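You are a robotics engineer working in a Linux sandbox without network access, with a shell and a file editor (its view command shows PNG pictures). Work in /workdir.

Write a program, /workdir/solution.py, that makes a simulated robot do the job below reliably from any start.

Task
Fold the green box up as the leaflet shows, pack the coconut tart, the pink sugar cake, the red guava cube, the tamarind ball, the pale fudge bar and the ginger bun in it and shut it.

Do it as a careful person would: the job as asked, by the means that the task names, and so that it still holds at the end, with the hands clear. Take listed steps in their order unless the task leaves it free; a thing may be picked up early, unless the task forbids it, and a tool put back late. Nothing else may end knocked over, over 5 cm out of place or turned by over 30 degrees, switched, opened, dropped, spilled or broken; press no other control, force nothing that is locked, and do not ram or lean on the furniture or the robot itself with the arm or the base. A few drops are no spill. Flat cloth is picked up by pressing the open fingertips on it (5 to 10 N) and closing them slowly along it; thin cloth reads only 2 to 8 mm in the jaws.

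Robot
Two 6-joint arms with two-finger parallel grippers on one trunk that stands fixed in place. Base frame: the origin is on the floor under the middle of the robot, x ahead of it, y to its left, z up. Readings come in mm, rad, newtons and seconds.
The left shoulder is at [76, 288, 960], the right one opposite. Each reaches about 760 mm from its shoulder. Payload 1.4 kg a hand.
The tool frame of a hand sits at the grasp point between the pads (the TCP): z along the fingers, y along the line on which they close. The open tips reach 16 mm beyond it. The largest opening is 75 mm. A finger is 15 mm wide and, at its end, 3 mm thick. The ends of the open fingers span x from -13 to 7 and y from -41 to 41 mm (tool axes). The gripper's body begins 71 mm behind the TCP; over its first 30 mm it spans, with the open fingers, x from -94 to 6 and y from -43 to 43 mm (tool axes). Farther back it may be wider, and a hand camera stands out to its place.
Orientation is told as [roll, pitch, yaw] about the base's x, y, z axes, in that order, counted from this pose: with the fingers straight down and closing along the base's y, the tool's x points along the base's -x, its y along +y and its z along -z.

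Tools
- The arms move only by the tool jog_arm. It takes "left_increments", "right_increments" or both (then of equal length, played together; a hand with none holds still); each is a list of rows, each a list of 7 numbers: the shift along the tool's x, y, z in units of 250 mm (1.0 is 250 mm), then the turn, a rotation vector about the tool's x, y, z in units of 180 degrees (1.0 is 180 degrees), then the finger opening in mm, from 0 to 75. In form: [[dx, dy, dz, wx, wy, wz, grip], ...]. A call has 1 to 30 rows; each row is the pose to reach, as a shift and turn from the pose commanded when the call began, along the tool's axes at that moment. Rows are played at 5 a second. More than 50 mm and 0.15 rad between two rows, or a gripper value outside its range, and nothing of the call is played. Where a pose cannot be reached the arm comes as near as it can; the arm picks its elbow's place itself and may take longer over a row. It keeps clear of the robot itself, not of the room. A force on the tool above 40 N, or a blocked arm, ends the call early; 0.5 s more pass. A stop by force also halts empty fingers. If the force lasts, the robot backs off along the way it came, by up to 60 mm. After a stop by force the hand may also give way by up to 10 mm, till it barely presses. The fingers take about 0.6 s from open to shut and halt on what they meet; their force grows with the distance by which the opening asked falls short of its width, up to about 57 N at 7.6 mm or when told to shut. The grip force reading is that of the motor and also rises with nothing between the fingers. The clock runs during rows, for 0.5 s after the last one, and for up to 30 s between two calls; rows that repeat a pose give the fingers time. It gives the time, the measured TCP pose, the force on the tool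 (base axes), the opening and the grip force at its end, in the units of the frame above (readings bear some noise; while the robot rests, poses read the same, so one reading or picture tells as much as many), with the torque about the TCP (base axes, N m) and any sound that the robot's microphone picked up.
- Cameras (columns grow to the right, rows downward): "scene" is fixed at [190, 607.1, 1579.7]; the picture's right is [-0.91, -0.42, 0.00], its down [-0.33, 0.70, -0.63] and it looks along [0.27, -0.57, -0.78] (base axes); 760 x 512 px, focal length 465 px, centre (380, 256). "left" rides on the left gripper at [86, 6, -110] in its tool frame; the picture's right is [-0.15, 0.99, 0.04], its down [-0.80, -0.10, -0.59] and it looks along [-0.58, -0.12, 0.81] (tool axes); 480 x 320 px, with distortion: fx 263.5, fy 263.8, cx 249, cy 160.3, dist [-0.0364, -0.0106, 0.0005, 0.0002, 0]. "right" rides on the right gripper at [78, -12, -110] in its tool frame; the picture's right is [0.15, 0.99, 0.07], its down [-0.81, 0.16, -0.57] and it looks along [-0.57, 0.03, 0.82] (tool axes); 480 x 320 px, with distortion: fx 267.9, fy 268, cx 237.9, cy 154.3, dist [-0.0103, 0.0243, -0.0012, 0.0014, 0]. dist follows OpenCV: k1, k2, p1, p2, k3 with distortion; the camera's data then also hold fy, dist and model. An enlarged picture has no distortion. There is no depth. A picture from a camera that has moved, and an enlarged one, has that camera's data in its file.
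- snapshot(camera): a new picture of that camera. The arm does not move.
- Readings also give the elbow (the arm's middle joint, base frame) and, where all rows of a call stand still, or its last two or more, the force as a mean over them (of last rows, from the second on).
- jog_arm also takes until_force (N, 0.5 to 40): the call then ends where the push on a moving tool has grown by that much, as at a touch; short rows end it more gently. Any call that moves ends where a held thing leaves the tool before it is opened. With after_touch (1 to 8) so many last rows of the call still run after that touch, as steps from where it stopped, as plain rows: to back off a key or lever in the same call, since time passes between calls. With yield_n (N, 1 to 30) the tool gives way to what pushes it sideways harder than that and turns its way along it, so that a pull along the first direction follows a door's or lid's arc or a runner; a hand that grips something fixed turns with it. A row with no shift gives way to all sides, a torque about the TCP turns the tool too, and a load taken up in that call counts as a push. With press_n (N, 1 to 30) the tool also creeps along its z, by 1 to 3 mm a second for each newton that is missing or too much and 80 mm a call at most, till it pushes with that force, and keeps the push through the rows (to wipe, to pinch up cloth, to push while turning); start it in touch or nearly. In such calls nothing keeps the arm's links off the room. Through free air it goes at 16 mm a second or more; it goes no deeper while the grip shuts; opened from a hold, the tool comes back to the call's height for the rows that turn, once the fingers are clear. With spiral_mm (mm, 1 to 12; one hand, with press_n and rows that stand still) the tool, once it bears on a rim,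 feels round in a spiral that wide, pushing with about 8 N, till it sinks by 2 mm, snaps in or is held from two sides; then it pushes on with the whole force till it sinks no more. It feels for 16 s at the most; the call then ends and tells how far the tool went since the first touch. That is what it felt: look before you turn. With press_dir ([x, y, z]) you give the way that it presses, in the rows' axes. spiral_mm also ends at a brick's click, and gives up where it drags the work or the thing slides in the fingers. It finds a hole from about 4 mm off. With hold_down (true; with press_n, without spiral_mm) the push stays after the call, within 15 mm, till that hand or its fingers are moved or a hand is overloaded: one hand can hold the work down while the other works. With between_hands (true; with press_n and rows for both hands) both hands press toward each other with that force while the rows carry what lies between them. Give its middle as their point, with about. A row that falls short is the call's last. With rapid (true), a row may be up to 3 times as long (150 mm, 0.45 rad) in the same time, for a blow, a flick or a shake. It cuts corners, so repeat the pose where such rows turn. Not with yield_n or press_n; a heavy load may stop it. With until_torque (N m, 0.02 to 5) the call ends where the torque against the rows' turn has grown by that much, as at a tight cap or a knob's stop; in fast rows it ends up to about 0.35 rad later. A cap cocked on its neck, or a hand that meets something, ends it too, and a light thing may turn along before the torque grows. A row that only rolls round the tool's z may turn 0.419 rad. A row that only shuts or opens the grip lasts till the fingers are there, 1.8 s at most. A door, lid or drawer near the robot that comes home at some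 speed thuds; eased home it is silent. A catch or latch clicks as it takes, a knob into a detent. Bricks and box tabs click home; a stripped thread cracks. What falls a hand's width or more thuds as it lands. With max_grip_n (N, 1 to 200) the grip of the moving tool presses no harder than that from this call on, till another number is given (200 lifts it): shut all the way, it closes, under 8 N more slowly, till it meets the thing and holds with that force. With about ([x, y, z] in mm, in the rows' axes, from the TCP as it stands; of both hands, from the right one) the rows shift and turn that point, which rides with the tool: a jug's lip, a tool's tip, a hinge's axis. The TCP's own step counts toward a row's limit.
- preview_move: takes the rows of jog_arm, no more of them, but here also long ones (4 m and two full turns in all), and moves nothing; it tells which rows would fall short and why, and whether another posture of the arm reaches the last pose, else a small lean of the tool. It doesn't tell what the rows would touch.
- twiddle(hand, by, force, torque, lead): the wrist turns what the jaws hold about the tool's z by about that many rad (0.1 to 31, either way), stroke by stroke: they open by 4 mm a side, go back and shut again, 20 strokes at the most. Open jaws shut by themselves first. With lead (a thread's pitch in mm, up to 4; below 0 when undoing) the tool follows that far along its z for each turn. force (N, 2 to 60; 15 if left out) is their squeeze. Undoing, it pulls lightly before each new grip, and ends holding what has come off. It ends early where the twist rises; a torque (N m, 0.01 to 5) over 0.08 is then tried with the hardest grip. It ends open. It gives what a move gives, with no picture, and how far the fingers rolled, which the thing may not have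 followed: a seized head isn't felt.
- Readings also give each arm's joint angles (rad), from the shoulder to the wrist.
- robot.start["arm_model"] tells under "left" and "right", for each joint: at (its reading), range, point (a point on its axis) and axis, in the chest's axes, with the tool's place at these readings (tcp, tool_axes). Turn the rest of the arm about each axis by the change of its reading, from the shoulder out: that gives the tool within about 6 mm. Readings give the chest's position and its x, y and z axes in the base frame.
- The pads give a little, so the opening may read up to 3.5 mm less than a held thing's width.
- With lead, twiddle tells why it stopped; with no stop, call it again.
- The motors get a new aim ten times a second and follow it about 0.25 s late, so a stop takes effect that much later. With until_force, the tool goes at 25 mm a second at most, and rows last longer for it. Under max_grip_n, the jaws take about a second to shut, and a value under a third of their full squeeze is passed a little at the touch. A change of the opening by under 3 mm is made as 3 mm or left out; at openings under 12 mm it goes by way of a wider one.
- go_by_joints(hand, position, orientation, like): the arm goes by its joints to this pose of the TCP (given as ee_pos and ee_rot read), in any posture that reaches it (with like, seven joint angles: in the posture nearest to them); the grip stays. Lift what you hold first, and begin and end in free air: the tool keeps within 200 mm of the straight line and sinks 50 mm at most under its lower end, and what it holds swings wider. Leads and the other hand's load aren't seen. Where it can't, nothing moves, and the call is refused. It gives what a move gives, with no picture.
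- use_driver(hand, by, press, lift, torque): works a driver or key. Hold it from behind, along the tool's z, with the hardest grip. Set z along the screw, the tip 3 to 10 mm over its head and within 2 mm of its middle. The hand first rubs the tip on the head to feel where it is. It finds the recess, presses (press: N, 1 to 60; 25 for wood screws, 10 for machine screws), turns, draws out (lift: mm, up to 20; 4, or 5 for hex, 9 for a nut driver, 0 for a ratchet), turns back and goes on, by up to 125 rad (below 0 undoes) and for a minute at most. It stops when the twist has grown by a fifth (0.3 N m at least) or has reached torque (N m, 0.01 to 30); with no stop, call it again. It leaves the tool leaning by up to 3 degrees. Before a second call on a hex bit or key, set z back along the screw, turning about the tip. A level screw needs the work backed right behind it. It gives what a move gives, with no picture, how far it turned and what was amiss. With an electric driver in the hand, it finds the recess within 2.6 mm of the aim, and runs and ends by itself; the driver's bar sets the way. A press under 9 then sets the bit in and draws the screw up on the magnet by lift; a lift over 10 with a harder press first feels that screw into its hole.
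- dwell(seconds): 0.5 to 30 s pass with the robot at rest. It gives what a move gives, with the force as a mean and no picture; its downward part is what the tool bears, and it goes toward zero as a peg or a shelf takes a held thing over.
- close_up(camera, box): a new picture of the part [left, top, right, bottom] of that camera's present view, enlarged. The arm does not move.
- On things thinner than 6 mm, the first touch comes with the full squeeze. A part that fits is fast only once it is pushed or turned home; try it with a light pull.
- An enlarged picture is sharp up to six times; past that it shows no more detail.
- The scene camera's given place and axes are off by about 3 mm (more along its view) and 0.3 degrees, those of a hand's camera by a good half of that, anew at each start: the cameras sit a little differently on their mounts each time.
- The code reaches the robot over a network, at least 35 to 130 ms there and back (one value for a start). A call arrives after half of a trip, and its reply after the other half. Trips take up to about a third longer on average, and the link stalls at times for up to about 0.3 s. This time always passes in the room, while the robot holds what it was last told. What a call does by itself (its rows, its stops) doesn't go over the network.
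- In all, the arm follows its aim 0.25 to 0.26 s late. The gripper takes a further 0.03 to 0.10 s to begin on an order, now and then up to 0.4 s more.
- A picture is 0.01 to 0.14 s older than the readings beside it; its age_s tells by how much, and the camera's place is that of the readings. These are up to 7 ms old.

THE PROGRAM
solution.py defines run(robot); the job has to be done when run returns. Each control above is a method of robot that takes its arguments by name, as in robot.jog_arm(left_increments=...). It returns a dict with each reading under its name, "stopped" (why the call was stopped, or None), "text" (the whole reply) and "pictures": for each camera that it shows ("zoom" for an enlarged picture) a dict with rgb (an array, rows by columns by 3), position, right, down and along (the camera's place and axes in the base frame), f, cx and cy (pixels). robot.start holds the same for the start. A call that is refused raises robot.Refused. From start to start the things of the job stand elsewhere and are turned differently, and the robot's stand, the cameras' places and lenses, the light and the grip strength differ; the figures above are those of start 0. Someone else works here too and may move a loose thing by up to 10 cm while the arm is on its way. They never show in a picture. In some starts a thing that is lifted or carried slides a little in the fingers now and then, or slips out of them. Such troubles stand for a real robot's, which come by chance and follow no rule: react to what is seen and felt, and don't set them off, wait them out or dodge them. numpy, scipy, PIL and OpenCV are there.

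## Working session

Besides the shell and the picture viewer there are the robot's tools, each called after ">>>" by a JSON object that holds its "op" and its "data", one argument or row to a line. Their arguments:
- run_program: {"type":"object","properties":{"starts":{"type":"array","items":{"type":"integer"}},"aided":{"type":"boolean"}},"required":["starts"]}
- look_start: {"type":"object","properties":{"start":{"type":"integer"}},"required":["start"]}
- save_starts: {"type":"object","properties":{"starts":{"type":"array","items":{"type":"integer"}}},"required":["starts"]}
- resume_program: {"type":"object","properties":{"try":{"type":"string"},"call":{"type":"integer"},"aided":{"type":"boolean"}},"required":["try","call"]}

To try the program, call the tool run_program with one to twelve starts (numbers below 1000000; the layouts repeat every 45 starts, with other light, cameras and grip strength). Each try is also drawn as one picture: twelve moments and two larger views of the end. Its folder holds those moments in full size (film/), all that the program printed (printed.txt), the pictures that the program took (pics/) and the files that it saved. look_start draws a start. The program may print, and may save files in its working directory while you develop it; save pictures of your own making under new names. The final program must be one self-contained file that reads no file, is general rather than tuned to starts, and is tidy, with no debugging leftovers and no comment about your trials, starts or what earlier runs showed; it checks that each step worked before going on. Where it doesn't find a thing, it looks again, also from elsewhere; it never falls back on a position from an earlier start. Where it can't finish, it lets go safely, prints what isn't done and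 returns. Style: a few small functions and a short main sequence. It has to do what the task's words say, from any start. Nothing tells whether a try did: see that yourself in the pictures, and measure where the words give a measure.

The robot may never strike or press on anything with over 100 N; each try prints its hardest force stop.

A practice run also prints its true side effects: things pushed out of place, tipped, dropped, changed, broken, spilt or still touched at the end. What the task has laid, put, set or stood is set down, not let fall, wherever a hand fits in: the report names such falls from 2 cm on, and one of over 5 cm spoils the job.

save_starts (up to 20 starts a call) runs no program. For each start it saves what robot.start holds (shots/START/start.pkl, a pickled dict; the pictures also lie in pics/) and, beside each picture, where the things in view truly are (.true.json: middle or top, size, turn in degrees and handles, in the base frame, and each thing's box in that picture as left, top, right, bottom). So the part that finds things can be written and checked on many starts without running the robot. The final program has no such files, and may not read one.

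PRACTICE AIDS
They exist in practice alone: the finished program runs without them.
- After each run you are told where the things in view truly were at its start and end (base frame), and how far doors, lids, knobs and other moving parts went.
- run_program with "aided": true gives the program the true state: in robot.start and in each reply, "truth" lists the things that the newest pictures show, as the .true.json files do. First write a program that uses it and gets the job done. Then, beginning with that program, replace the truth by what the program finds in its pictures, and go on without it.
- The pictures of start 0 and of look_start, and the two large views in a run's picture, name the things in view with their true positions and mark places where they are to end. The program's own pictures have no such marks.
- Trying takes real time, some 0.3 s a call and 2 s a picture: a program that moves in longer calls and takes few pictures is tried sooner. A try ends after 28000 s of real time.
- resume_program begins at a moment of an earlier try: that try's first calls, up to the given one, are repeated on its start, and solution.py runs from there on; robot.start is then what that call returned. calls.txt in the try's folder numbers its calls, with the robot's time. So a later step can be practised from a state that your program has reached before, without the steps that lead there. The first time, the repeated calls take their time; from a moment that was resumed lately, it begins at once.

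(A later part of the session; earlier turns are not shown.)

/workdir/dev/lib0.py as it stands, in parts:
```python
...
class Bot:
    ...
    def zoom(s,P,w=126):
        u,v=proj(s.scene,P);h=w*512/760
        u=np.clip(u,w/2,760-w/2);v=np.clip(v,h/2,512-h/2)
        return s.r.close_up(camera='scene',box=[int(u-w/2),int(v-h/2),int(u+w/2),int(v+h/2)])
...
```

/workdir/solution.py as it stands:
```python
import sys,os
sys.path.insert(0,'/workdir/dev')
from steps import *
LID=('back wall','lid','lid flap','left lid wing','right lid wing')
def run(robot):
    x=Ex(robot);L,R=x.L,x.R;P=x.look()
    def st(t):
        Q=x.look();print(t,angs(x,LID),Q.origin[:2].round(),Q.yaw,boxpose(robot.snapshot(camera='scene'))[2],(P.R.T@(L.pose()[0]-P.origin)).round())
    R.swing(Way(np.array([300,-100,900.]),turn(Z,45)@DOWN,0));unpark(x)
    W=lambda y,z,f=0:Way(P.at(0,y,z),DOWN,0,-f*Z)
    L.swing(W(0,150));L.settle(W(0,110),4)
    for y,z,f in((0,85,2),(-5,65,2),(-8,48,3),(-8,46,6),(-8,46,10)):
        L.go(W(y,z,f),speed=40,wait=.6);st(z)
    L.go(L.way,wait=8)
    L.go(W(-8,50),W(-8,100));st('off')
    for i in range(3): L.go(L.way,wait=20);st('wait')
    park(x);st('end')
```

View /tmp/m.png

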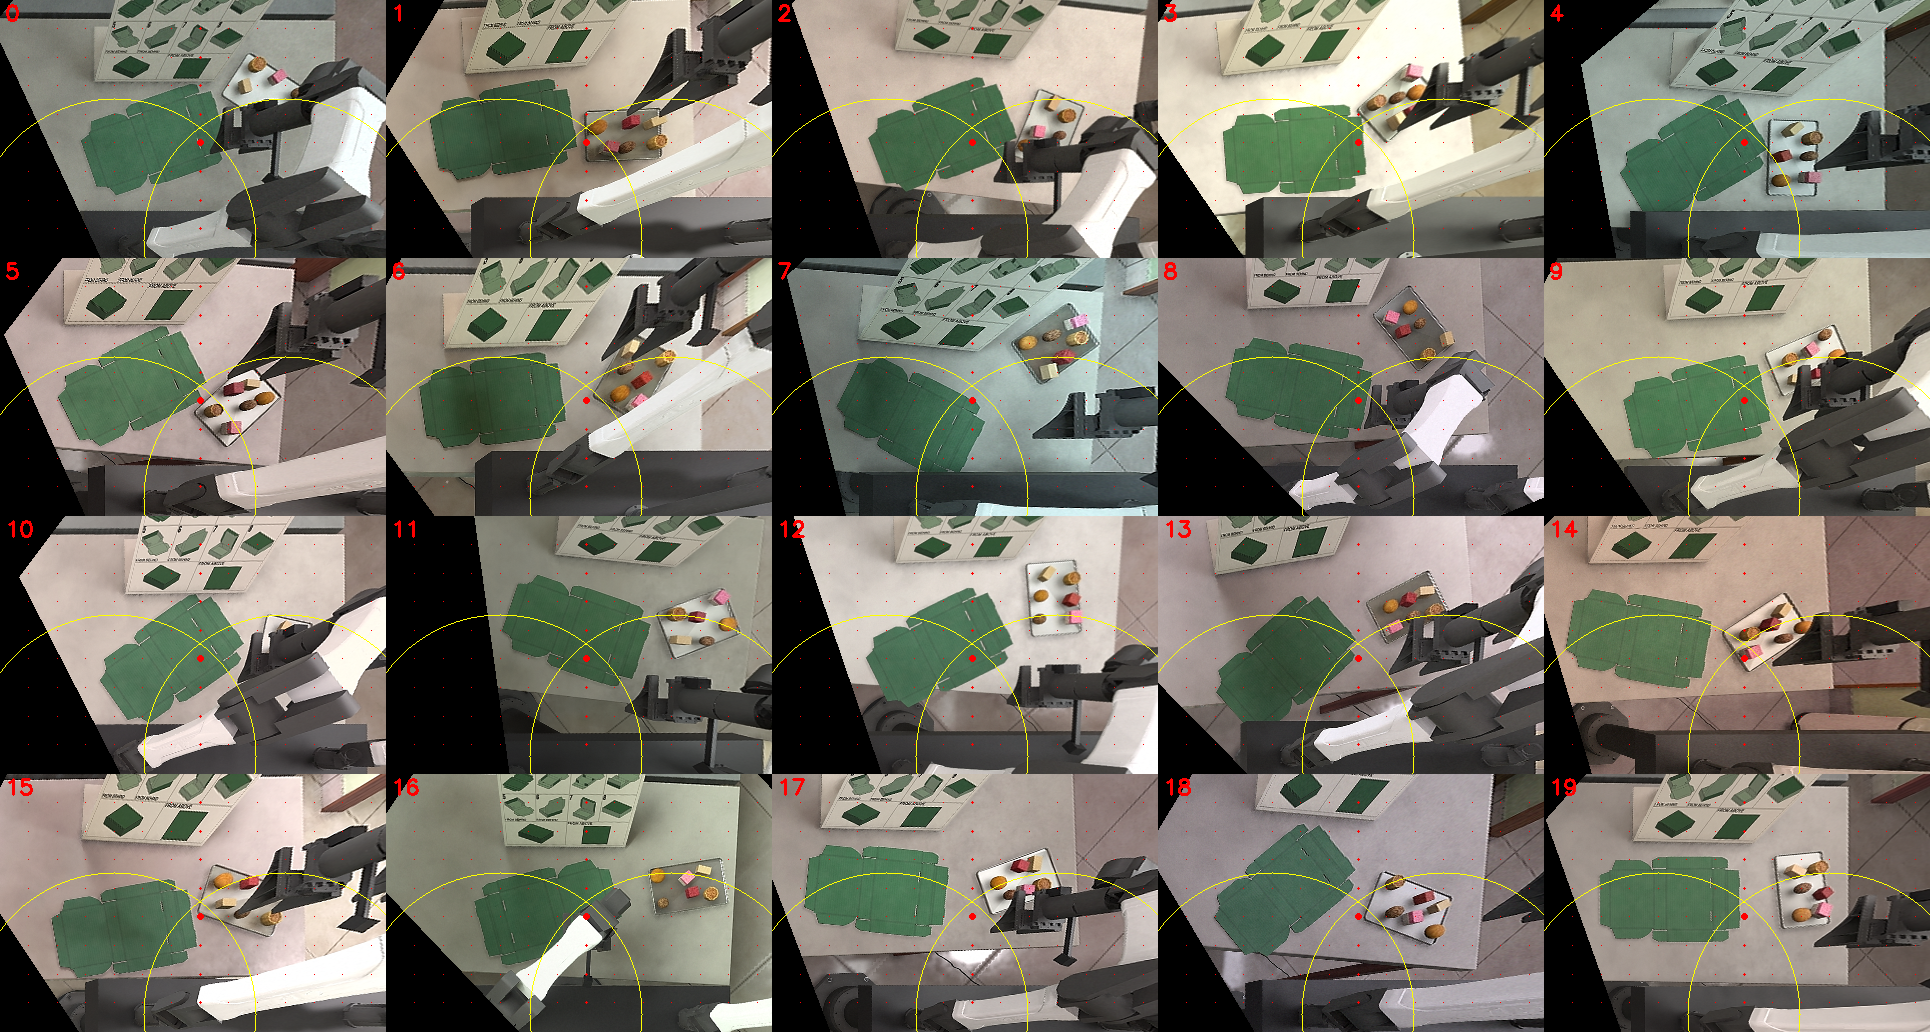

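```bash
cd /workdir && python3 - <<'EOF'
import glob,cv2,numpy as np
fs=[]
for r in('042','046','056','063','083','090'):
    f=sorted(glob.glob(f'runs/{r}_*/pics/*_left.png'),key=lambda p:int(p.split('/')[-1].split('_')[0]));print(r,len(f))
    if f: fs+=[f[len(f)//2],f[-1]]
ims=[cv2.resize(cv2.imread(f),(640,427),interpolation=cv2.INTER_CUBIC) for f in fs]
while len(ims)%3: ims.append(ims[0]*0)
cv2.imwrite('/tmp/m.png',np.vstack([np.hstack(ims[i:i+3]) for i in range(0,len(ims),3)]))
z=sorted(glob.glob('runs/0[4-9]*/pics/*zoom.png'));print(len(z),z[-12:])
z=[z[i] for i in np.linspace(0,len(z)-1,6).astype(int)]
ims=[cv2.resize(cv2.imread(f),(640,427),interpolation=cv2.INTER_AREA) for f in z];print(cv2.imread(z[0]).shape)
cv2.imwrite('/tmp/m2.png',np.vstack([np.hstack(ims[i:i+3]) for i in range(0,len(ims),3)]))
EOF
```

```text
042 19
046 16
056 1
063 1
083 52
090 3
70 ['runs/085_start0/pics/966_zoom.png', 'runs/085_start0/pics/985_zoom.png', 'runs/085_start0/pics/993_zoom.png', 'runs/088_start0/pics/016_zoom.png', 'runs/088_start0/pics/034_zoom.png', 'runs/088_start0/pics/055_zoom.png', 'runs/088_start0/pics/075_zoom.png', 'runs/088_start0/pics/095_zoom.png', 'runs/090_start0/pics/1072_zoom.png', 'runs/091_start0/pics/1121_zoom.png', 'runs/098_start0/pics/1135_zoom.png', 'runs/099_start0/pics/1200_zoom.png']
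(512, 760, 3)
```

View /tmp/m.png

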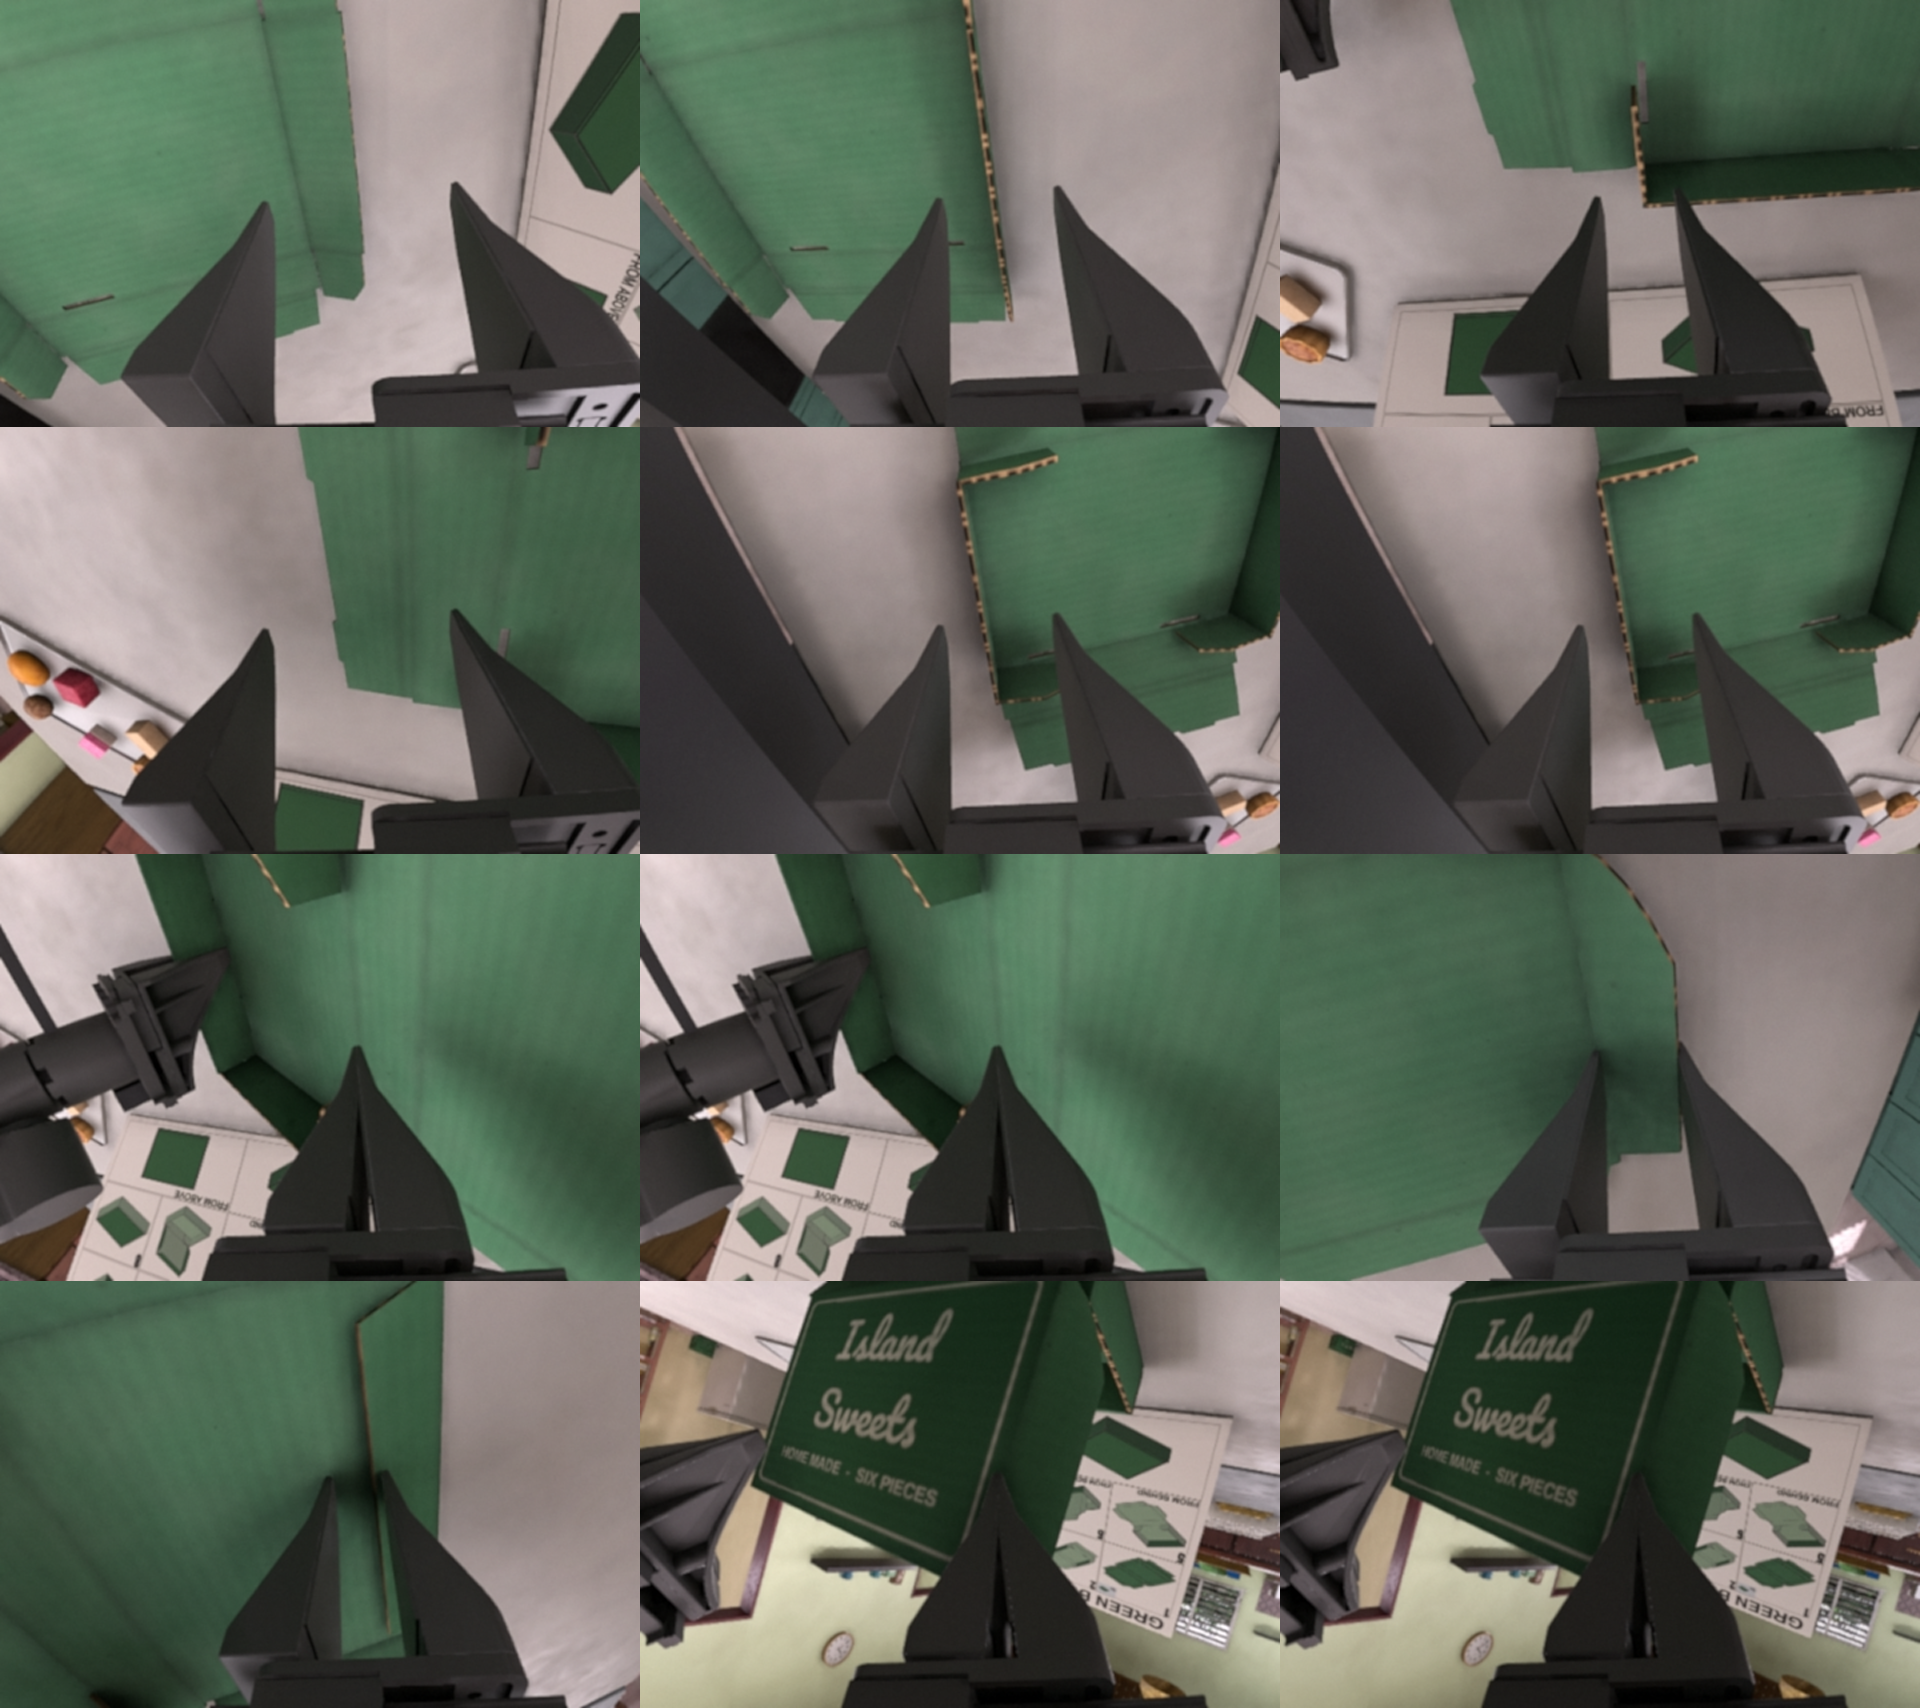

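View /tmp/m2.png

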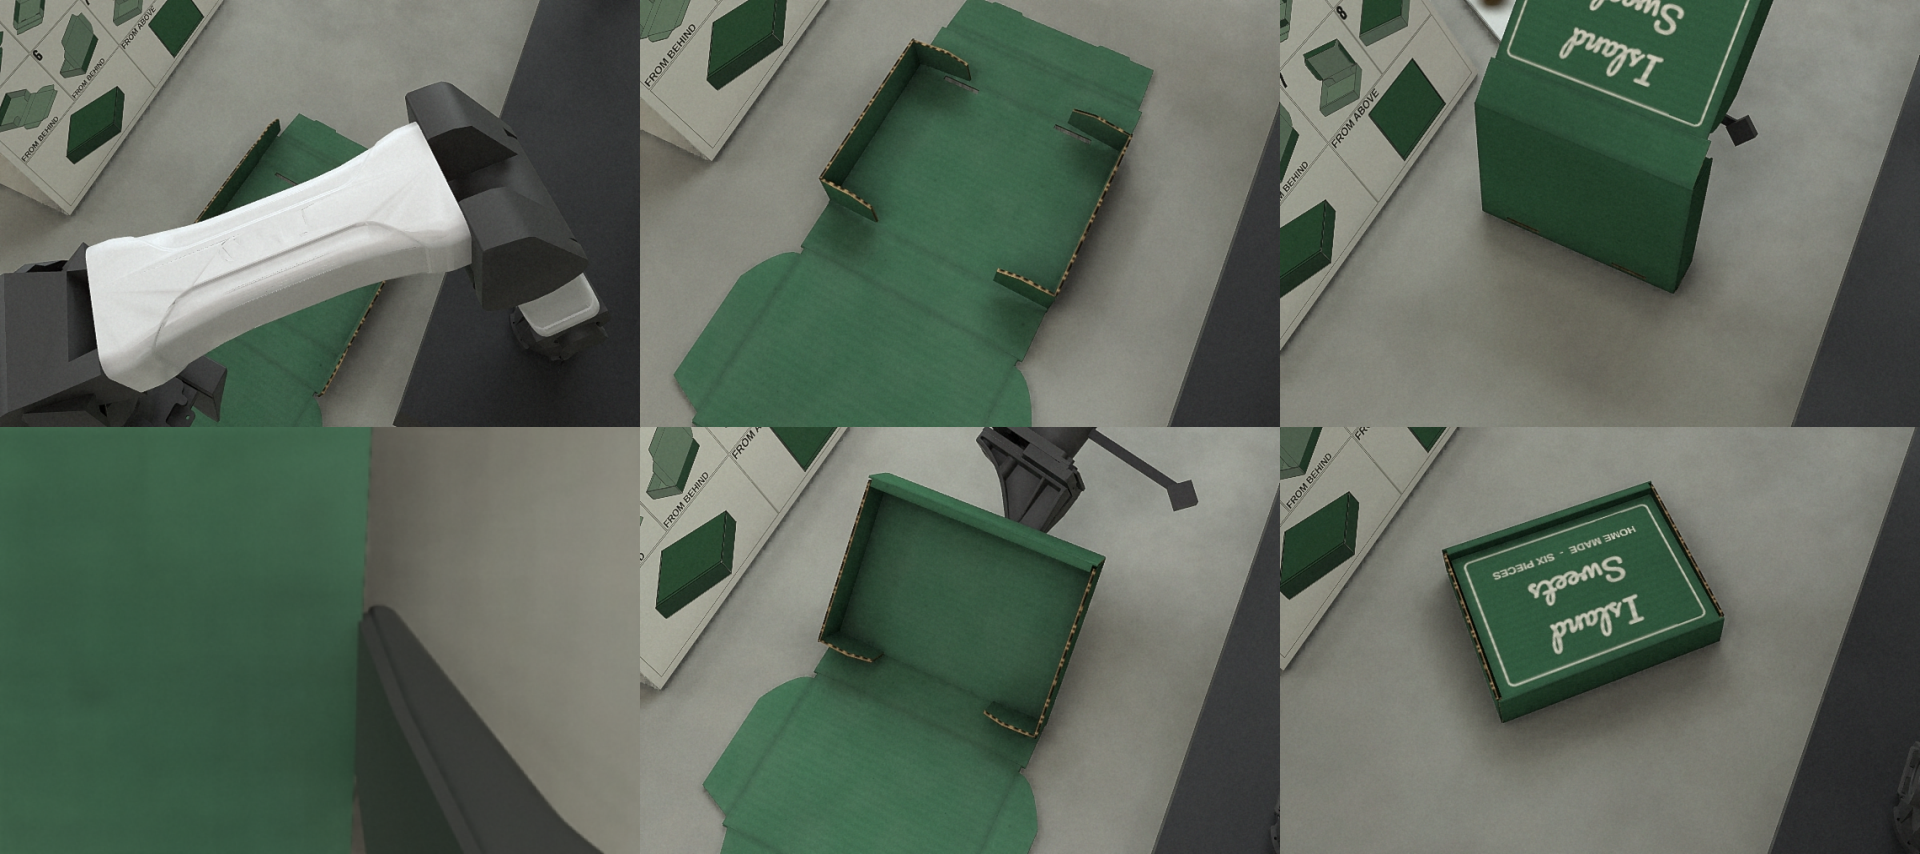

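```bash
cd /workdir && cat runs/042_start0/solution.py | tail -n +4; tail -n 12 runs/042_start0/printed.txt | cut -c1-200; for r in 057 058 059 060 061 062; do echo "== $r"; grep -c click runs/${r}_*/printed.txt; done
```

```text
def run(robot):
    x=Ex(robot);z=x.O[2];L=x.L
    free(L)
    r=raise_(x,'right side',33)
    over(x,'right side',r)
    L.swing(Way(np.array([300,560,950.]),upright(-X),75))
    robot.close_up(camera='scene',box=[230,230,560,510])
stopped in row 4 (left hand): the force on the tool passed its limit at 40 N (the readings are from after the stop); the commanded pose is now the measured one
rest 30.5
shut [114.2  17.   -4.6] e [-3.7 -3.  -6.3] [-0.7  1.1 -0.1] F [-2. -0. 27.] 57.9 9.6 [38.1] [5. 0. 2.] -5.0 0
14 [105.8  15.9   2.3] e [-11.4  -4.1  -7.7] [-1.   1.4 -0.1] F [ 1.  0. 23.] 44.7 3.8 [73.2] [5. 0. 2.] -5.0 0
55 [103.3  19.1   5.9] e [-15.5  -0.9 -13.3] [ 0.8  2.7 -0.3] F [ 1. -3. 12.] 5.7 20.0 [134.3] [1. 2. 2.] -6.0 0
rest 70.5
pre [106.4  18.7  29.2] e [-0.8 -1.3  0.2] [ 0.  -0.  -0.3] F [ 0. -2.  2.] 54.6 0.1 [54.7] [ 1. -1.  2.] -6.0 0
catch [98.4 20.7 29.1] e [-12.4   0.7   7.8] [0.4 2.4 0.2] F [-8. -1.  7.] 2.0 57.3 [87.2] [-11.   1.   2.] -6.0 0
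r 27.059456328122792
143 [84.8 22.5 20.9] e [-0.1  2.5  2.6] [ 0.5 -0.3  0.7] F [3. 1. 4.] 2.0 57.2 [142.5] [5. 5. 2.] -6.0 0
back [110.1  19.3  30.4] e [ 1.  -0.7  1.5] [ 0.1 -0.3 -0.3] F [-7. -1.  1.] 2.0 57.0 [85.0] [2. 0. 2.] -7.0 0
off [119.3  19.   82.8] e [ 5.  -1.   1.2] [ 0.  -1.1 -0.3] F [ 0. -0. -3.] 45.3 0.1 [84.8] [2. 0. 2.] -7.0 0
== 057
0
== 058
0
== 059
0
== 060
0
== 061
0
== 062
0
```

```bash
cd /workdir && cat runs/041_start0/solution.py | tail -n +4 | cut -c1-260; tail -n 22 runs/041_start0/printed.txt | cut -c1-170; for r in 058 062; do echo "== $r"; tail -n +4 runs/${r}_*/solution.py | cut -c1-260; tail -n 8 runs/${r}_*/printed.txt | cut -c1-200; done; grep -l click runs/*/printed.txt
```

```text
def run(robot):
    x=Ex(robot);z=x.O[2];L=x.L
    L.read(robot.start);L.lose_track()
    L.go(L.way._replace(grip=75),L.way._replace(grip=75,p=L.way.p+80*Z));x.st('up')
    L.rejoin();x.st('rejoined');print(robot.start['t'],L.reply['t'])
    L.settle(L.way._replace(p=L.way.p-10*Z));x.st('settled')
    r=raise_(x,'right side',33)
    over(x,'right side',r)
Traceback (most recent call last):
  File "solution.py", line 10, in run
    r=raise_(x,'right side',33)
  File "/workdir/dev/steps.py", line 14, in raise_
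    stroke(x.L,cre(x.look(),n),PAN[n][3],rest)
    ~~~~~~^^^^^^^^^^^^^^^^^^^^^^^^^^^^^^^^^^^^
  File "/workdir/dev/fold.py", line 70, in stroke
    arm.go(*(hold(t, width - 3) for t in np.linspace(17, tilt, 3)), speed=60, max_grip_n=22)
    ~~~~~~^^^^^^^^^^^^^^^^^^^^^^^^^^^^^^^^^^^^^^^^^^^^^^^^^^^^^^^^^^^^^^^^^^^^^^^^^^^^^^^^^^
  File "/workdir/dev/core.py", line 110, in go
    self.play(path + path[-1:] * int(5 * wait), options)
    ~~~~~~~~~^^^^^^^^^^^^^^^^^^^^^^^^^^^^^^^^^^^^^^^^^^^
  File "/workdir/dev/ex.py", line 11, in play
    try: _play(s,*a)
         ~~~~~^^^^^^
  File "/workdir/dev/core.py", line 163, in play
    raise Trouble(reply["stopped"] or [l for l in reply["text"].split("\n") if "out of reach" in l][0])
core.Trouble: stopped in row 4 (left hand): the force on the tool passed its limit at 40 N (the readings are from after the stop); the commanded pose is now the measured 
== 058
def run(robot):
    x=Ex(robot);L,R=x.L,x.R;P=x.look();brief(x,'right',FW[:3])
    def F(u,z,t=50,g=40):
        Rr=lean(P.yaw+88,t,-1);return Way(P.at(-10,-81.5-u,z)-Rr[:,1]*np.sign(Rr[2,1])*g/2,Rr,g,0*Z,np.sign(Rr[2,1])*g/2)
    N=lambda a:P.R@[0,-polar(a+90)[0],polar(a+90)[1]]
    def C(h,h2,h3,t=50):
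        e=42.5*polar(h)+7.3*polar(h+h2)+41*polar(h+h2+h3)+[0,1.5]
        a=max(h+h2+h3,105-t);p=e-14*polar(a)+3*polar(a-90)
        return F(*p,t)._replace(force=N(h+h2+h3))
    def path(*keys): return [C(*v) for a,b in zip(keys,keys[1:]) for v in np.linspace(a,b,int(np.linalg.norm(C(*a).p-C(*b).p)/2)+1,endpoint=False)]
    H=lambda z,f=0:Way(P.at(0,35,z),turn(P.R@X,-15)@upright(P.R@-X),0,-f*Z)
    L.swing(H(100));L.settle(H(18),4);L.go(H(3),H(3,20),speed=30)
    R.swing(F(95,45));R.settle(F(82,42),4);R.go(C(33,2,2)._replace(force=0*Z),speed=50)
    try: follow(R,path((33,2,2,50),(65,6,5,45),(91,7,6,36),(93,50,10,33),(93,92,10,32),(93,92,40,31)),1.5,15)
    except Trouble as e: print(e)
    x.st('L');print(angs(x),x.look())
76/79 f15.0 s6.6 e 0 1 4 | 91.3 86.9 17.9
75/79 f15.0 s6.7 e 0 2 5 | 91.3 86.8 19.1
75/79 f15.0 s6.7 e 1 4 5 | 91.2 86.5 20.5
76/79 f15.0 s6.6 e 3 4 3 | 91.2 85.9 23.1
76/79 f15.0 s6.3 e 4 5 1 | 91.1 84.8 27.6
78/79 f15.0 s5.8 e 6 1 -10 | 88.9 97.5 37.8
L [-3.5 37.  -2.5] e [-3.5  2.  -5.5] [ 0.4  0.8 -0.3] F [ 2. -0. 22.] 0.0 43.7
[88.9, 97.5, 37.8, 90.6, 91.1, 91.0, 91.4] Place(origin=array([385. , 286. , 736.3]), yaw=1.0)
== 062
def run(robot):
    x=Ex(robot);L,R=x.L,x.R;P=x.look()
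    def st(t): x.st(t,*FW[:3],h='right');[print(l) for l in R.reply['text'].split('\n') if not l.startswith(('left','right','chest','stops','t:'))]
    R.go(R.way,wait=3);st('w')
    for f in(30,20,14,10,7):
        grip(R,0,f,wait=3);st(f)
w [ -4.9 -67.3  21.9] e [ 0.4  0.6 -0.1] [ 0.1 -0.2  0. ] F [-6. -7.  1.] 8.6 57.1 [89.9, 71.2, 108.9] [ 0.  0. 44.] -2.0 31
30 [ -4.6 -68.3  20.9] e [ 0.7 -0.4 -1.1] [ 0.1 -0.  -0.1] F [-5. -5.  1.] 8.8 30.1 [89.9, 71.2, 108.9] [ 0.  0. 43.] -2.0 31
20 [ -6.9 -69.7  21.7] e [-1.6 -1.8 -0.3] [-0.6  0.4  0. ] F [-10. -11.   1.] 8.8 23.2 [89.9, 71.2, 108.9] [-2. -2. 43.] -2.0 30
14 [ -7.4 -69.8  21.6] e [-2.1 -1.9 -0.4] [-0.5  0.5  0.1] F [2. 2. 1.] 9.0 13.4 [89.9, 71.2, 108.9] [-2. -2. 43.] -2.0 30
10 [ -6.  -70.1  21.7] e [-0.7 -2.2 -0.3] [-0.5  0.4 -0.1] F [1. 1. 1.] 9.0 12.6 [89.9, 71.2, 108.9] [-2. -2. 43.] -2.0 30
7 [ -6.8 -69.1  22. ] e [-1.5 -1.3 -0. ] [-0.3  0.3  0.1] F [5. 5. 0.] 9.5 7.3 [89.8, 71.6, 107.8] [-2. -2. 42.] -2.0 30
runs/063_start0/printed.txt
```

```bash
cd /workdir && for r in 059 060 061 063; do echo "== $r"; tail -n +5 runs/${r}_*/solution.py | cut -c1-260; grep -v '^\[\]' runs/${r}_*/printed.txt | tail -n 9 | cut -c1-170; done; head -3 runs/063_start0/calls.txt; grep -l -i "drag\|slide" runs/0[0-4]*/solution.py
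```

```text
== 059
    x=Ex(robot);L,R=x.L,x.R;P=x.look()
    L.go(L.way._replace(force=0*Z),L.way._replace(force=0*Z,p=L.way.p+P.R@[0,40,130]))
    W=lambda u,z,g,f,t=31:Way(P.at(-10,-81.5-u,z),lean(P.yaw+88,t,-1),g,-f*Z)
    x.st('0',*FW,h='right')
    for a in((-10,14,30,13),(-9,14,20,9),(-7,14,12,6),(-5,14,0,5)):
        R.go(W(*a),wait=.6,max_grip_n=200);x.st(a,*FW,h='right');print([l for l in R.reply['text'].split('\n') if 'sound' in l.lower() or 'click' in l.lower()])
    print(R.reply.keys())
    R.go(R.way,wait=5);x.st('held',*FW,h='right')
    R.go(W(-7,16,45,0),speed=20);R.go(W(25,80,45,0));print(angs(x),x.look())
    R.go(W(250,120,45,0));park(x)
0 [ -4.9 -66.8   7. ] e [  6.7  -0.1 -10.6] [ 1.8 -0.   0.1] F [-2.  6. 20.] 39.6 0.1 [88.7, 97.5, 37.5, 89.5, 90.1, 90.8, 91.3] [0. 0. 2.] 1.0 0
(-10, 14, 30, 13) [ -6.4 -65.7   8.2] e [ 3.6  5.8 -5.8] [ 2.4 -0.5  0.4] F [ 6.  5. 12.] 28.8 6.9 [88.3, 98.3, 52.1, 89.5, 89.5, 90.8, 91.3] [-0. -3.  4.] 1.0 2
(-9, 14, 20, 9) [ -6.8 -65.8  10. ] e [ 3.2  6.7 -4. ] [ 2.4 -1.1  0.9] F [4. 4. 7.] 23.1 24.5 [88.5, 97.5, 60.2, 89.5, 89.5, 90.8, None] [ 2. -3. 17.] 0.0 11
(-7, 14, 12, 6) [ -5.4 -67.3  11.1] e [ 4.6  7.2 -2.9] [ 2.4 -1.2  0.6] F [-1. -0.  4.] 22.2 51.7 [88.5, 96.4, 61.8, 89.5, 89.5, None, None] [ 2. -4. 19.] -1.0 12
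(-5, 14, 0, 5) [ -4.  -69.7  12.4] e [ 6.   6.8 -1.6] [ 2.3 -1.2  0.4] F [ 9. 10.  2.] 22.0 50.3 [88.5, 95.0, 63.7, 89.5, 89.5, None, None] [ 1. -5. 19.] -1.0 12
dict_keys(['stopped', 'text', 't', 'left_ee_pos', 'left_ee_rot', 'left_force', 'left_mean force', 'left_ft_torque', 'left_gripper_width', 'left_grasp_force', 'left_joint 
held [ -3.9 -71.   13. ] e [ 6.1  5.5 -1. ] [ 1.8 -1.2  0.3] F [7. 6. 3.] 19.6 47.1 [88.3, 87.8, 74.6, 89.5, 89.5, None, None] [ 1. -6. 23.] -1.0 15
[53.1, 56.7, 40.6, 86.1, 88.2, 81.2, 85.1] Place(origin=array([377. , 270. , 736.3]), yaw=-3.0)
== 060
    x=Ex(robot);L,R=x.L,x.R;P=x.look()
    L.go(L.way._replace(force=0*Z),L.way._replace(force=0*Z,p=L.way.p+P.R@[0,40,130]))
    W=lambda u,z,g,f,t=31:Way(P.at(-10,-81.5-u,z),lean(P.yaw+88,t,-1),g,-f*Z)
    def st(t): x.st(t,*FW[:3],h='right');[print(k,v) for k,v in R.reply.items() if 'sound' in k or 'heard' in k or 'micro' in k]
    R.go(W(-10,16,30,10),W(-9,18,20,5),W(-5,22,0,0),wait=.6,max_grip_n=200);st('a')
    for k in range(3): R.go(R.way,wait=3);st('w')
    for k in range(5):
        if R.width<13: break
        grip(R,R.width+3.5,wait=.2);grip(R,0,wait=2);st('p')
    print(R.reply['text'][-300:])
w [-12.6 -79.7  16.7] e [-2.6 -3.2 -5.3] [-0.7  0.4 -0. ] F [ 3.  3. -3.] 16.9 44.5 [88.4, 79.8, 87.2] [ -4. -17.  27.] -1.0 16
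p [-12.9 -78.2  18.4] e [-2.9 -1.7 -3.6] [-0.4  0.4  0. ] F [ 0.  0. -0.] 13.9 56.8 [88.7, 75.4, 94.6] [ -3. -12.  29.] -2.0 19
p [-11.6 -79.4  19.4] e [-1.6 -2.9 -2.6] [-1.   0.4 -0.1] F [-9. -9.  1.] 12.8 57.0 [88.9, 73.5, 98.0] [ -2. -12.  31.] -2.0 21
ght_joint angles: [0.84, 1.29, 0.0, 0.719, 0.771, 1.244, 0.902]
right_elbow: [243.0, -96.1, 1032.9]
right joints allow a turn about the tool's z of: [1.047, -2.967]
chest position: [-0.0, 0.1, 960.1]
chest axes: [[1.0, 0.0, 0.0], [0.0, 1.0, 0.0], [0.0, 0.0, 1.0]]
stops so far: 4, the hardest at 40 N
== 061
    x=Ex(robot);L,R=x.L,x.R;P=x.look()
    def st(t): x.st(t,*FW[:3],h='right');[print(l) for l in R.reply['text'].split('\n') if not l.startswith(('left','right','chest','stops','t:'))]
    for k in range(2): R.go(R.way,wait=3);st('w')
    for k in range(5):
        grip(R,R.width+3.5,wait=.2);grip(R,0,wait=2);st('p')
w [ -4.7 -68.1  20.6] e [-0.3 -3.2 -1.4] [-0.9  0.3 -0.2] F [ 2.  3. -2.] 12.1 55.1 [89.1, 72.2, 100.6] [ 0.  0. 33.] -2.0 22
w [ -5.3 -65.9  21.1] e [-0.9 -1.1 -0.9] [-0.6  0.1 -0. ] F [ 6.  6. -2.] 11.4 51.2 [89.2, 71.2, 102.8] [ 1.  0. 35.] -2.0 24
p [ -4.4 -63.9  26.4] e [-0.   1.   4.4] [-0.1 -0.1  0.1] F [ 5.  5. -2.] 10.1 48.8 [89.5, 70.6, 105.4] [ 1.  3. 44.] -2.0 27
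p [ -3.2 -63.8  26.1] e [1.2 1.1 4.1] [ 0.3  0.1 -0.2] F [5. 4. 1.] 9.2 56.1 [89.7, 70.2, 107.4] [ 1.  7. 41.] -2.0 29
p [ -4.  -64.3  20.9] e [ 0.4  0.6 -1.1] [ 0.1 -0.2  0. ] F [-5. -4.  1.] 8.6 56.7 [89.9, 71.2, 109.0] [ 1.  3. 44.] -2.0 31
p [ -6.2 -67.   22.4] e [-1.8 -2.1  0.4] [-0.6  0.4  0.1] F [-10. -11.   0.] 8.6 56.9 [89.9, 71.4, 108.8] [-1. -1. 43.] -2.0 30
p [ -6.1 -66.3  21.4] e [-1.7 -1.4 -0.6] [-0.4  0.4 -0. ] F [1. 0. 2.] 11.7 57.1 [89.1, 72.2, 100.6] [-0.  2. 33.] -2.0 23
== 063
    x=Ex(robot);L,R=x.L,x.R;P=x.look()
    def st(t): x.st(t,*FW[:3],h='right');[print(l) for l in R.reply['text'].split('\n') if not l.startswith(('left','right','chest','stops','t:'))]
    d=(R.way.R[:,2]-Z)/1.93
    for g,f in((20,10),(20,20),(20,27),(12,27),(8,20)):
        R.go(R.way._replace(force=f*d),wait=2,max_grip_n=g);st((g,f))
    robot.close_up(camera='scene',box=[330,290,480,390])
    robot.snapshot(camera='left')
(20, 10) [ -5.4 -68.8  17.8] e [-0.1 -0.9 -4.2] [-0.4 -0.3 -0.1] F [-5. -9. 13.] 8.8 23.2 [89.9, 72.0, 108.2] [ 0.  0. 44.] -2.0 31
(20, 20) [ -5.  -68.9  12.9] e [ 0.3 -1.  -9.1] [-0.3 -0.3  0.1] F [-2. -9. 26.] 9.0 21.7 [89.5, 81.6, 99.0] [ 0.  0. 45.] -2.0 32
heard: click, click
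(20, 27) [ -5.9 -65.4  -8.2] e [ -0.7   2.5 -30.2] [ 0.1 -0.5 -0.2] F [ 3. -2. 27.] 9.0 19.5 [89.5, 82.3, 98.2] [ 0.  0. 46.] -2.0 33
(12, 27) [ -5.9 -65.4  -8.2] e [ -0.7   2.5 -30.2] [ 0.1 -0.5 -0.2] F [ 2. -4. 27.] 9.0 12.4 [89.5, 82.3, 98.2] [ 0.  0. 46.] -2.0 33
(8, 20) [ -4.4 -59.8   2.5] e [  0.9   8.1 -19.5] [ 1.2 -1.1 -0.2] F [-3. -6. 13.] 9.0 12.5 [89.5, 82.3, 98.2] [ 0.  0. 46.] -2.0 33
1 0.1 s snapshot
2 0.1 s snapshot
3 2.9 s jog_arm
runs/033_start0/solution.py
runs/034_start0/solution.py
```

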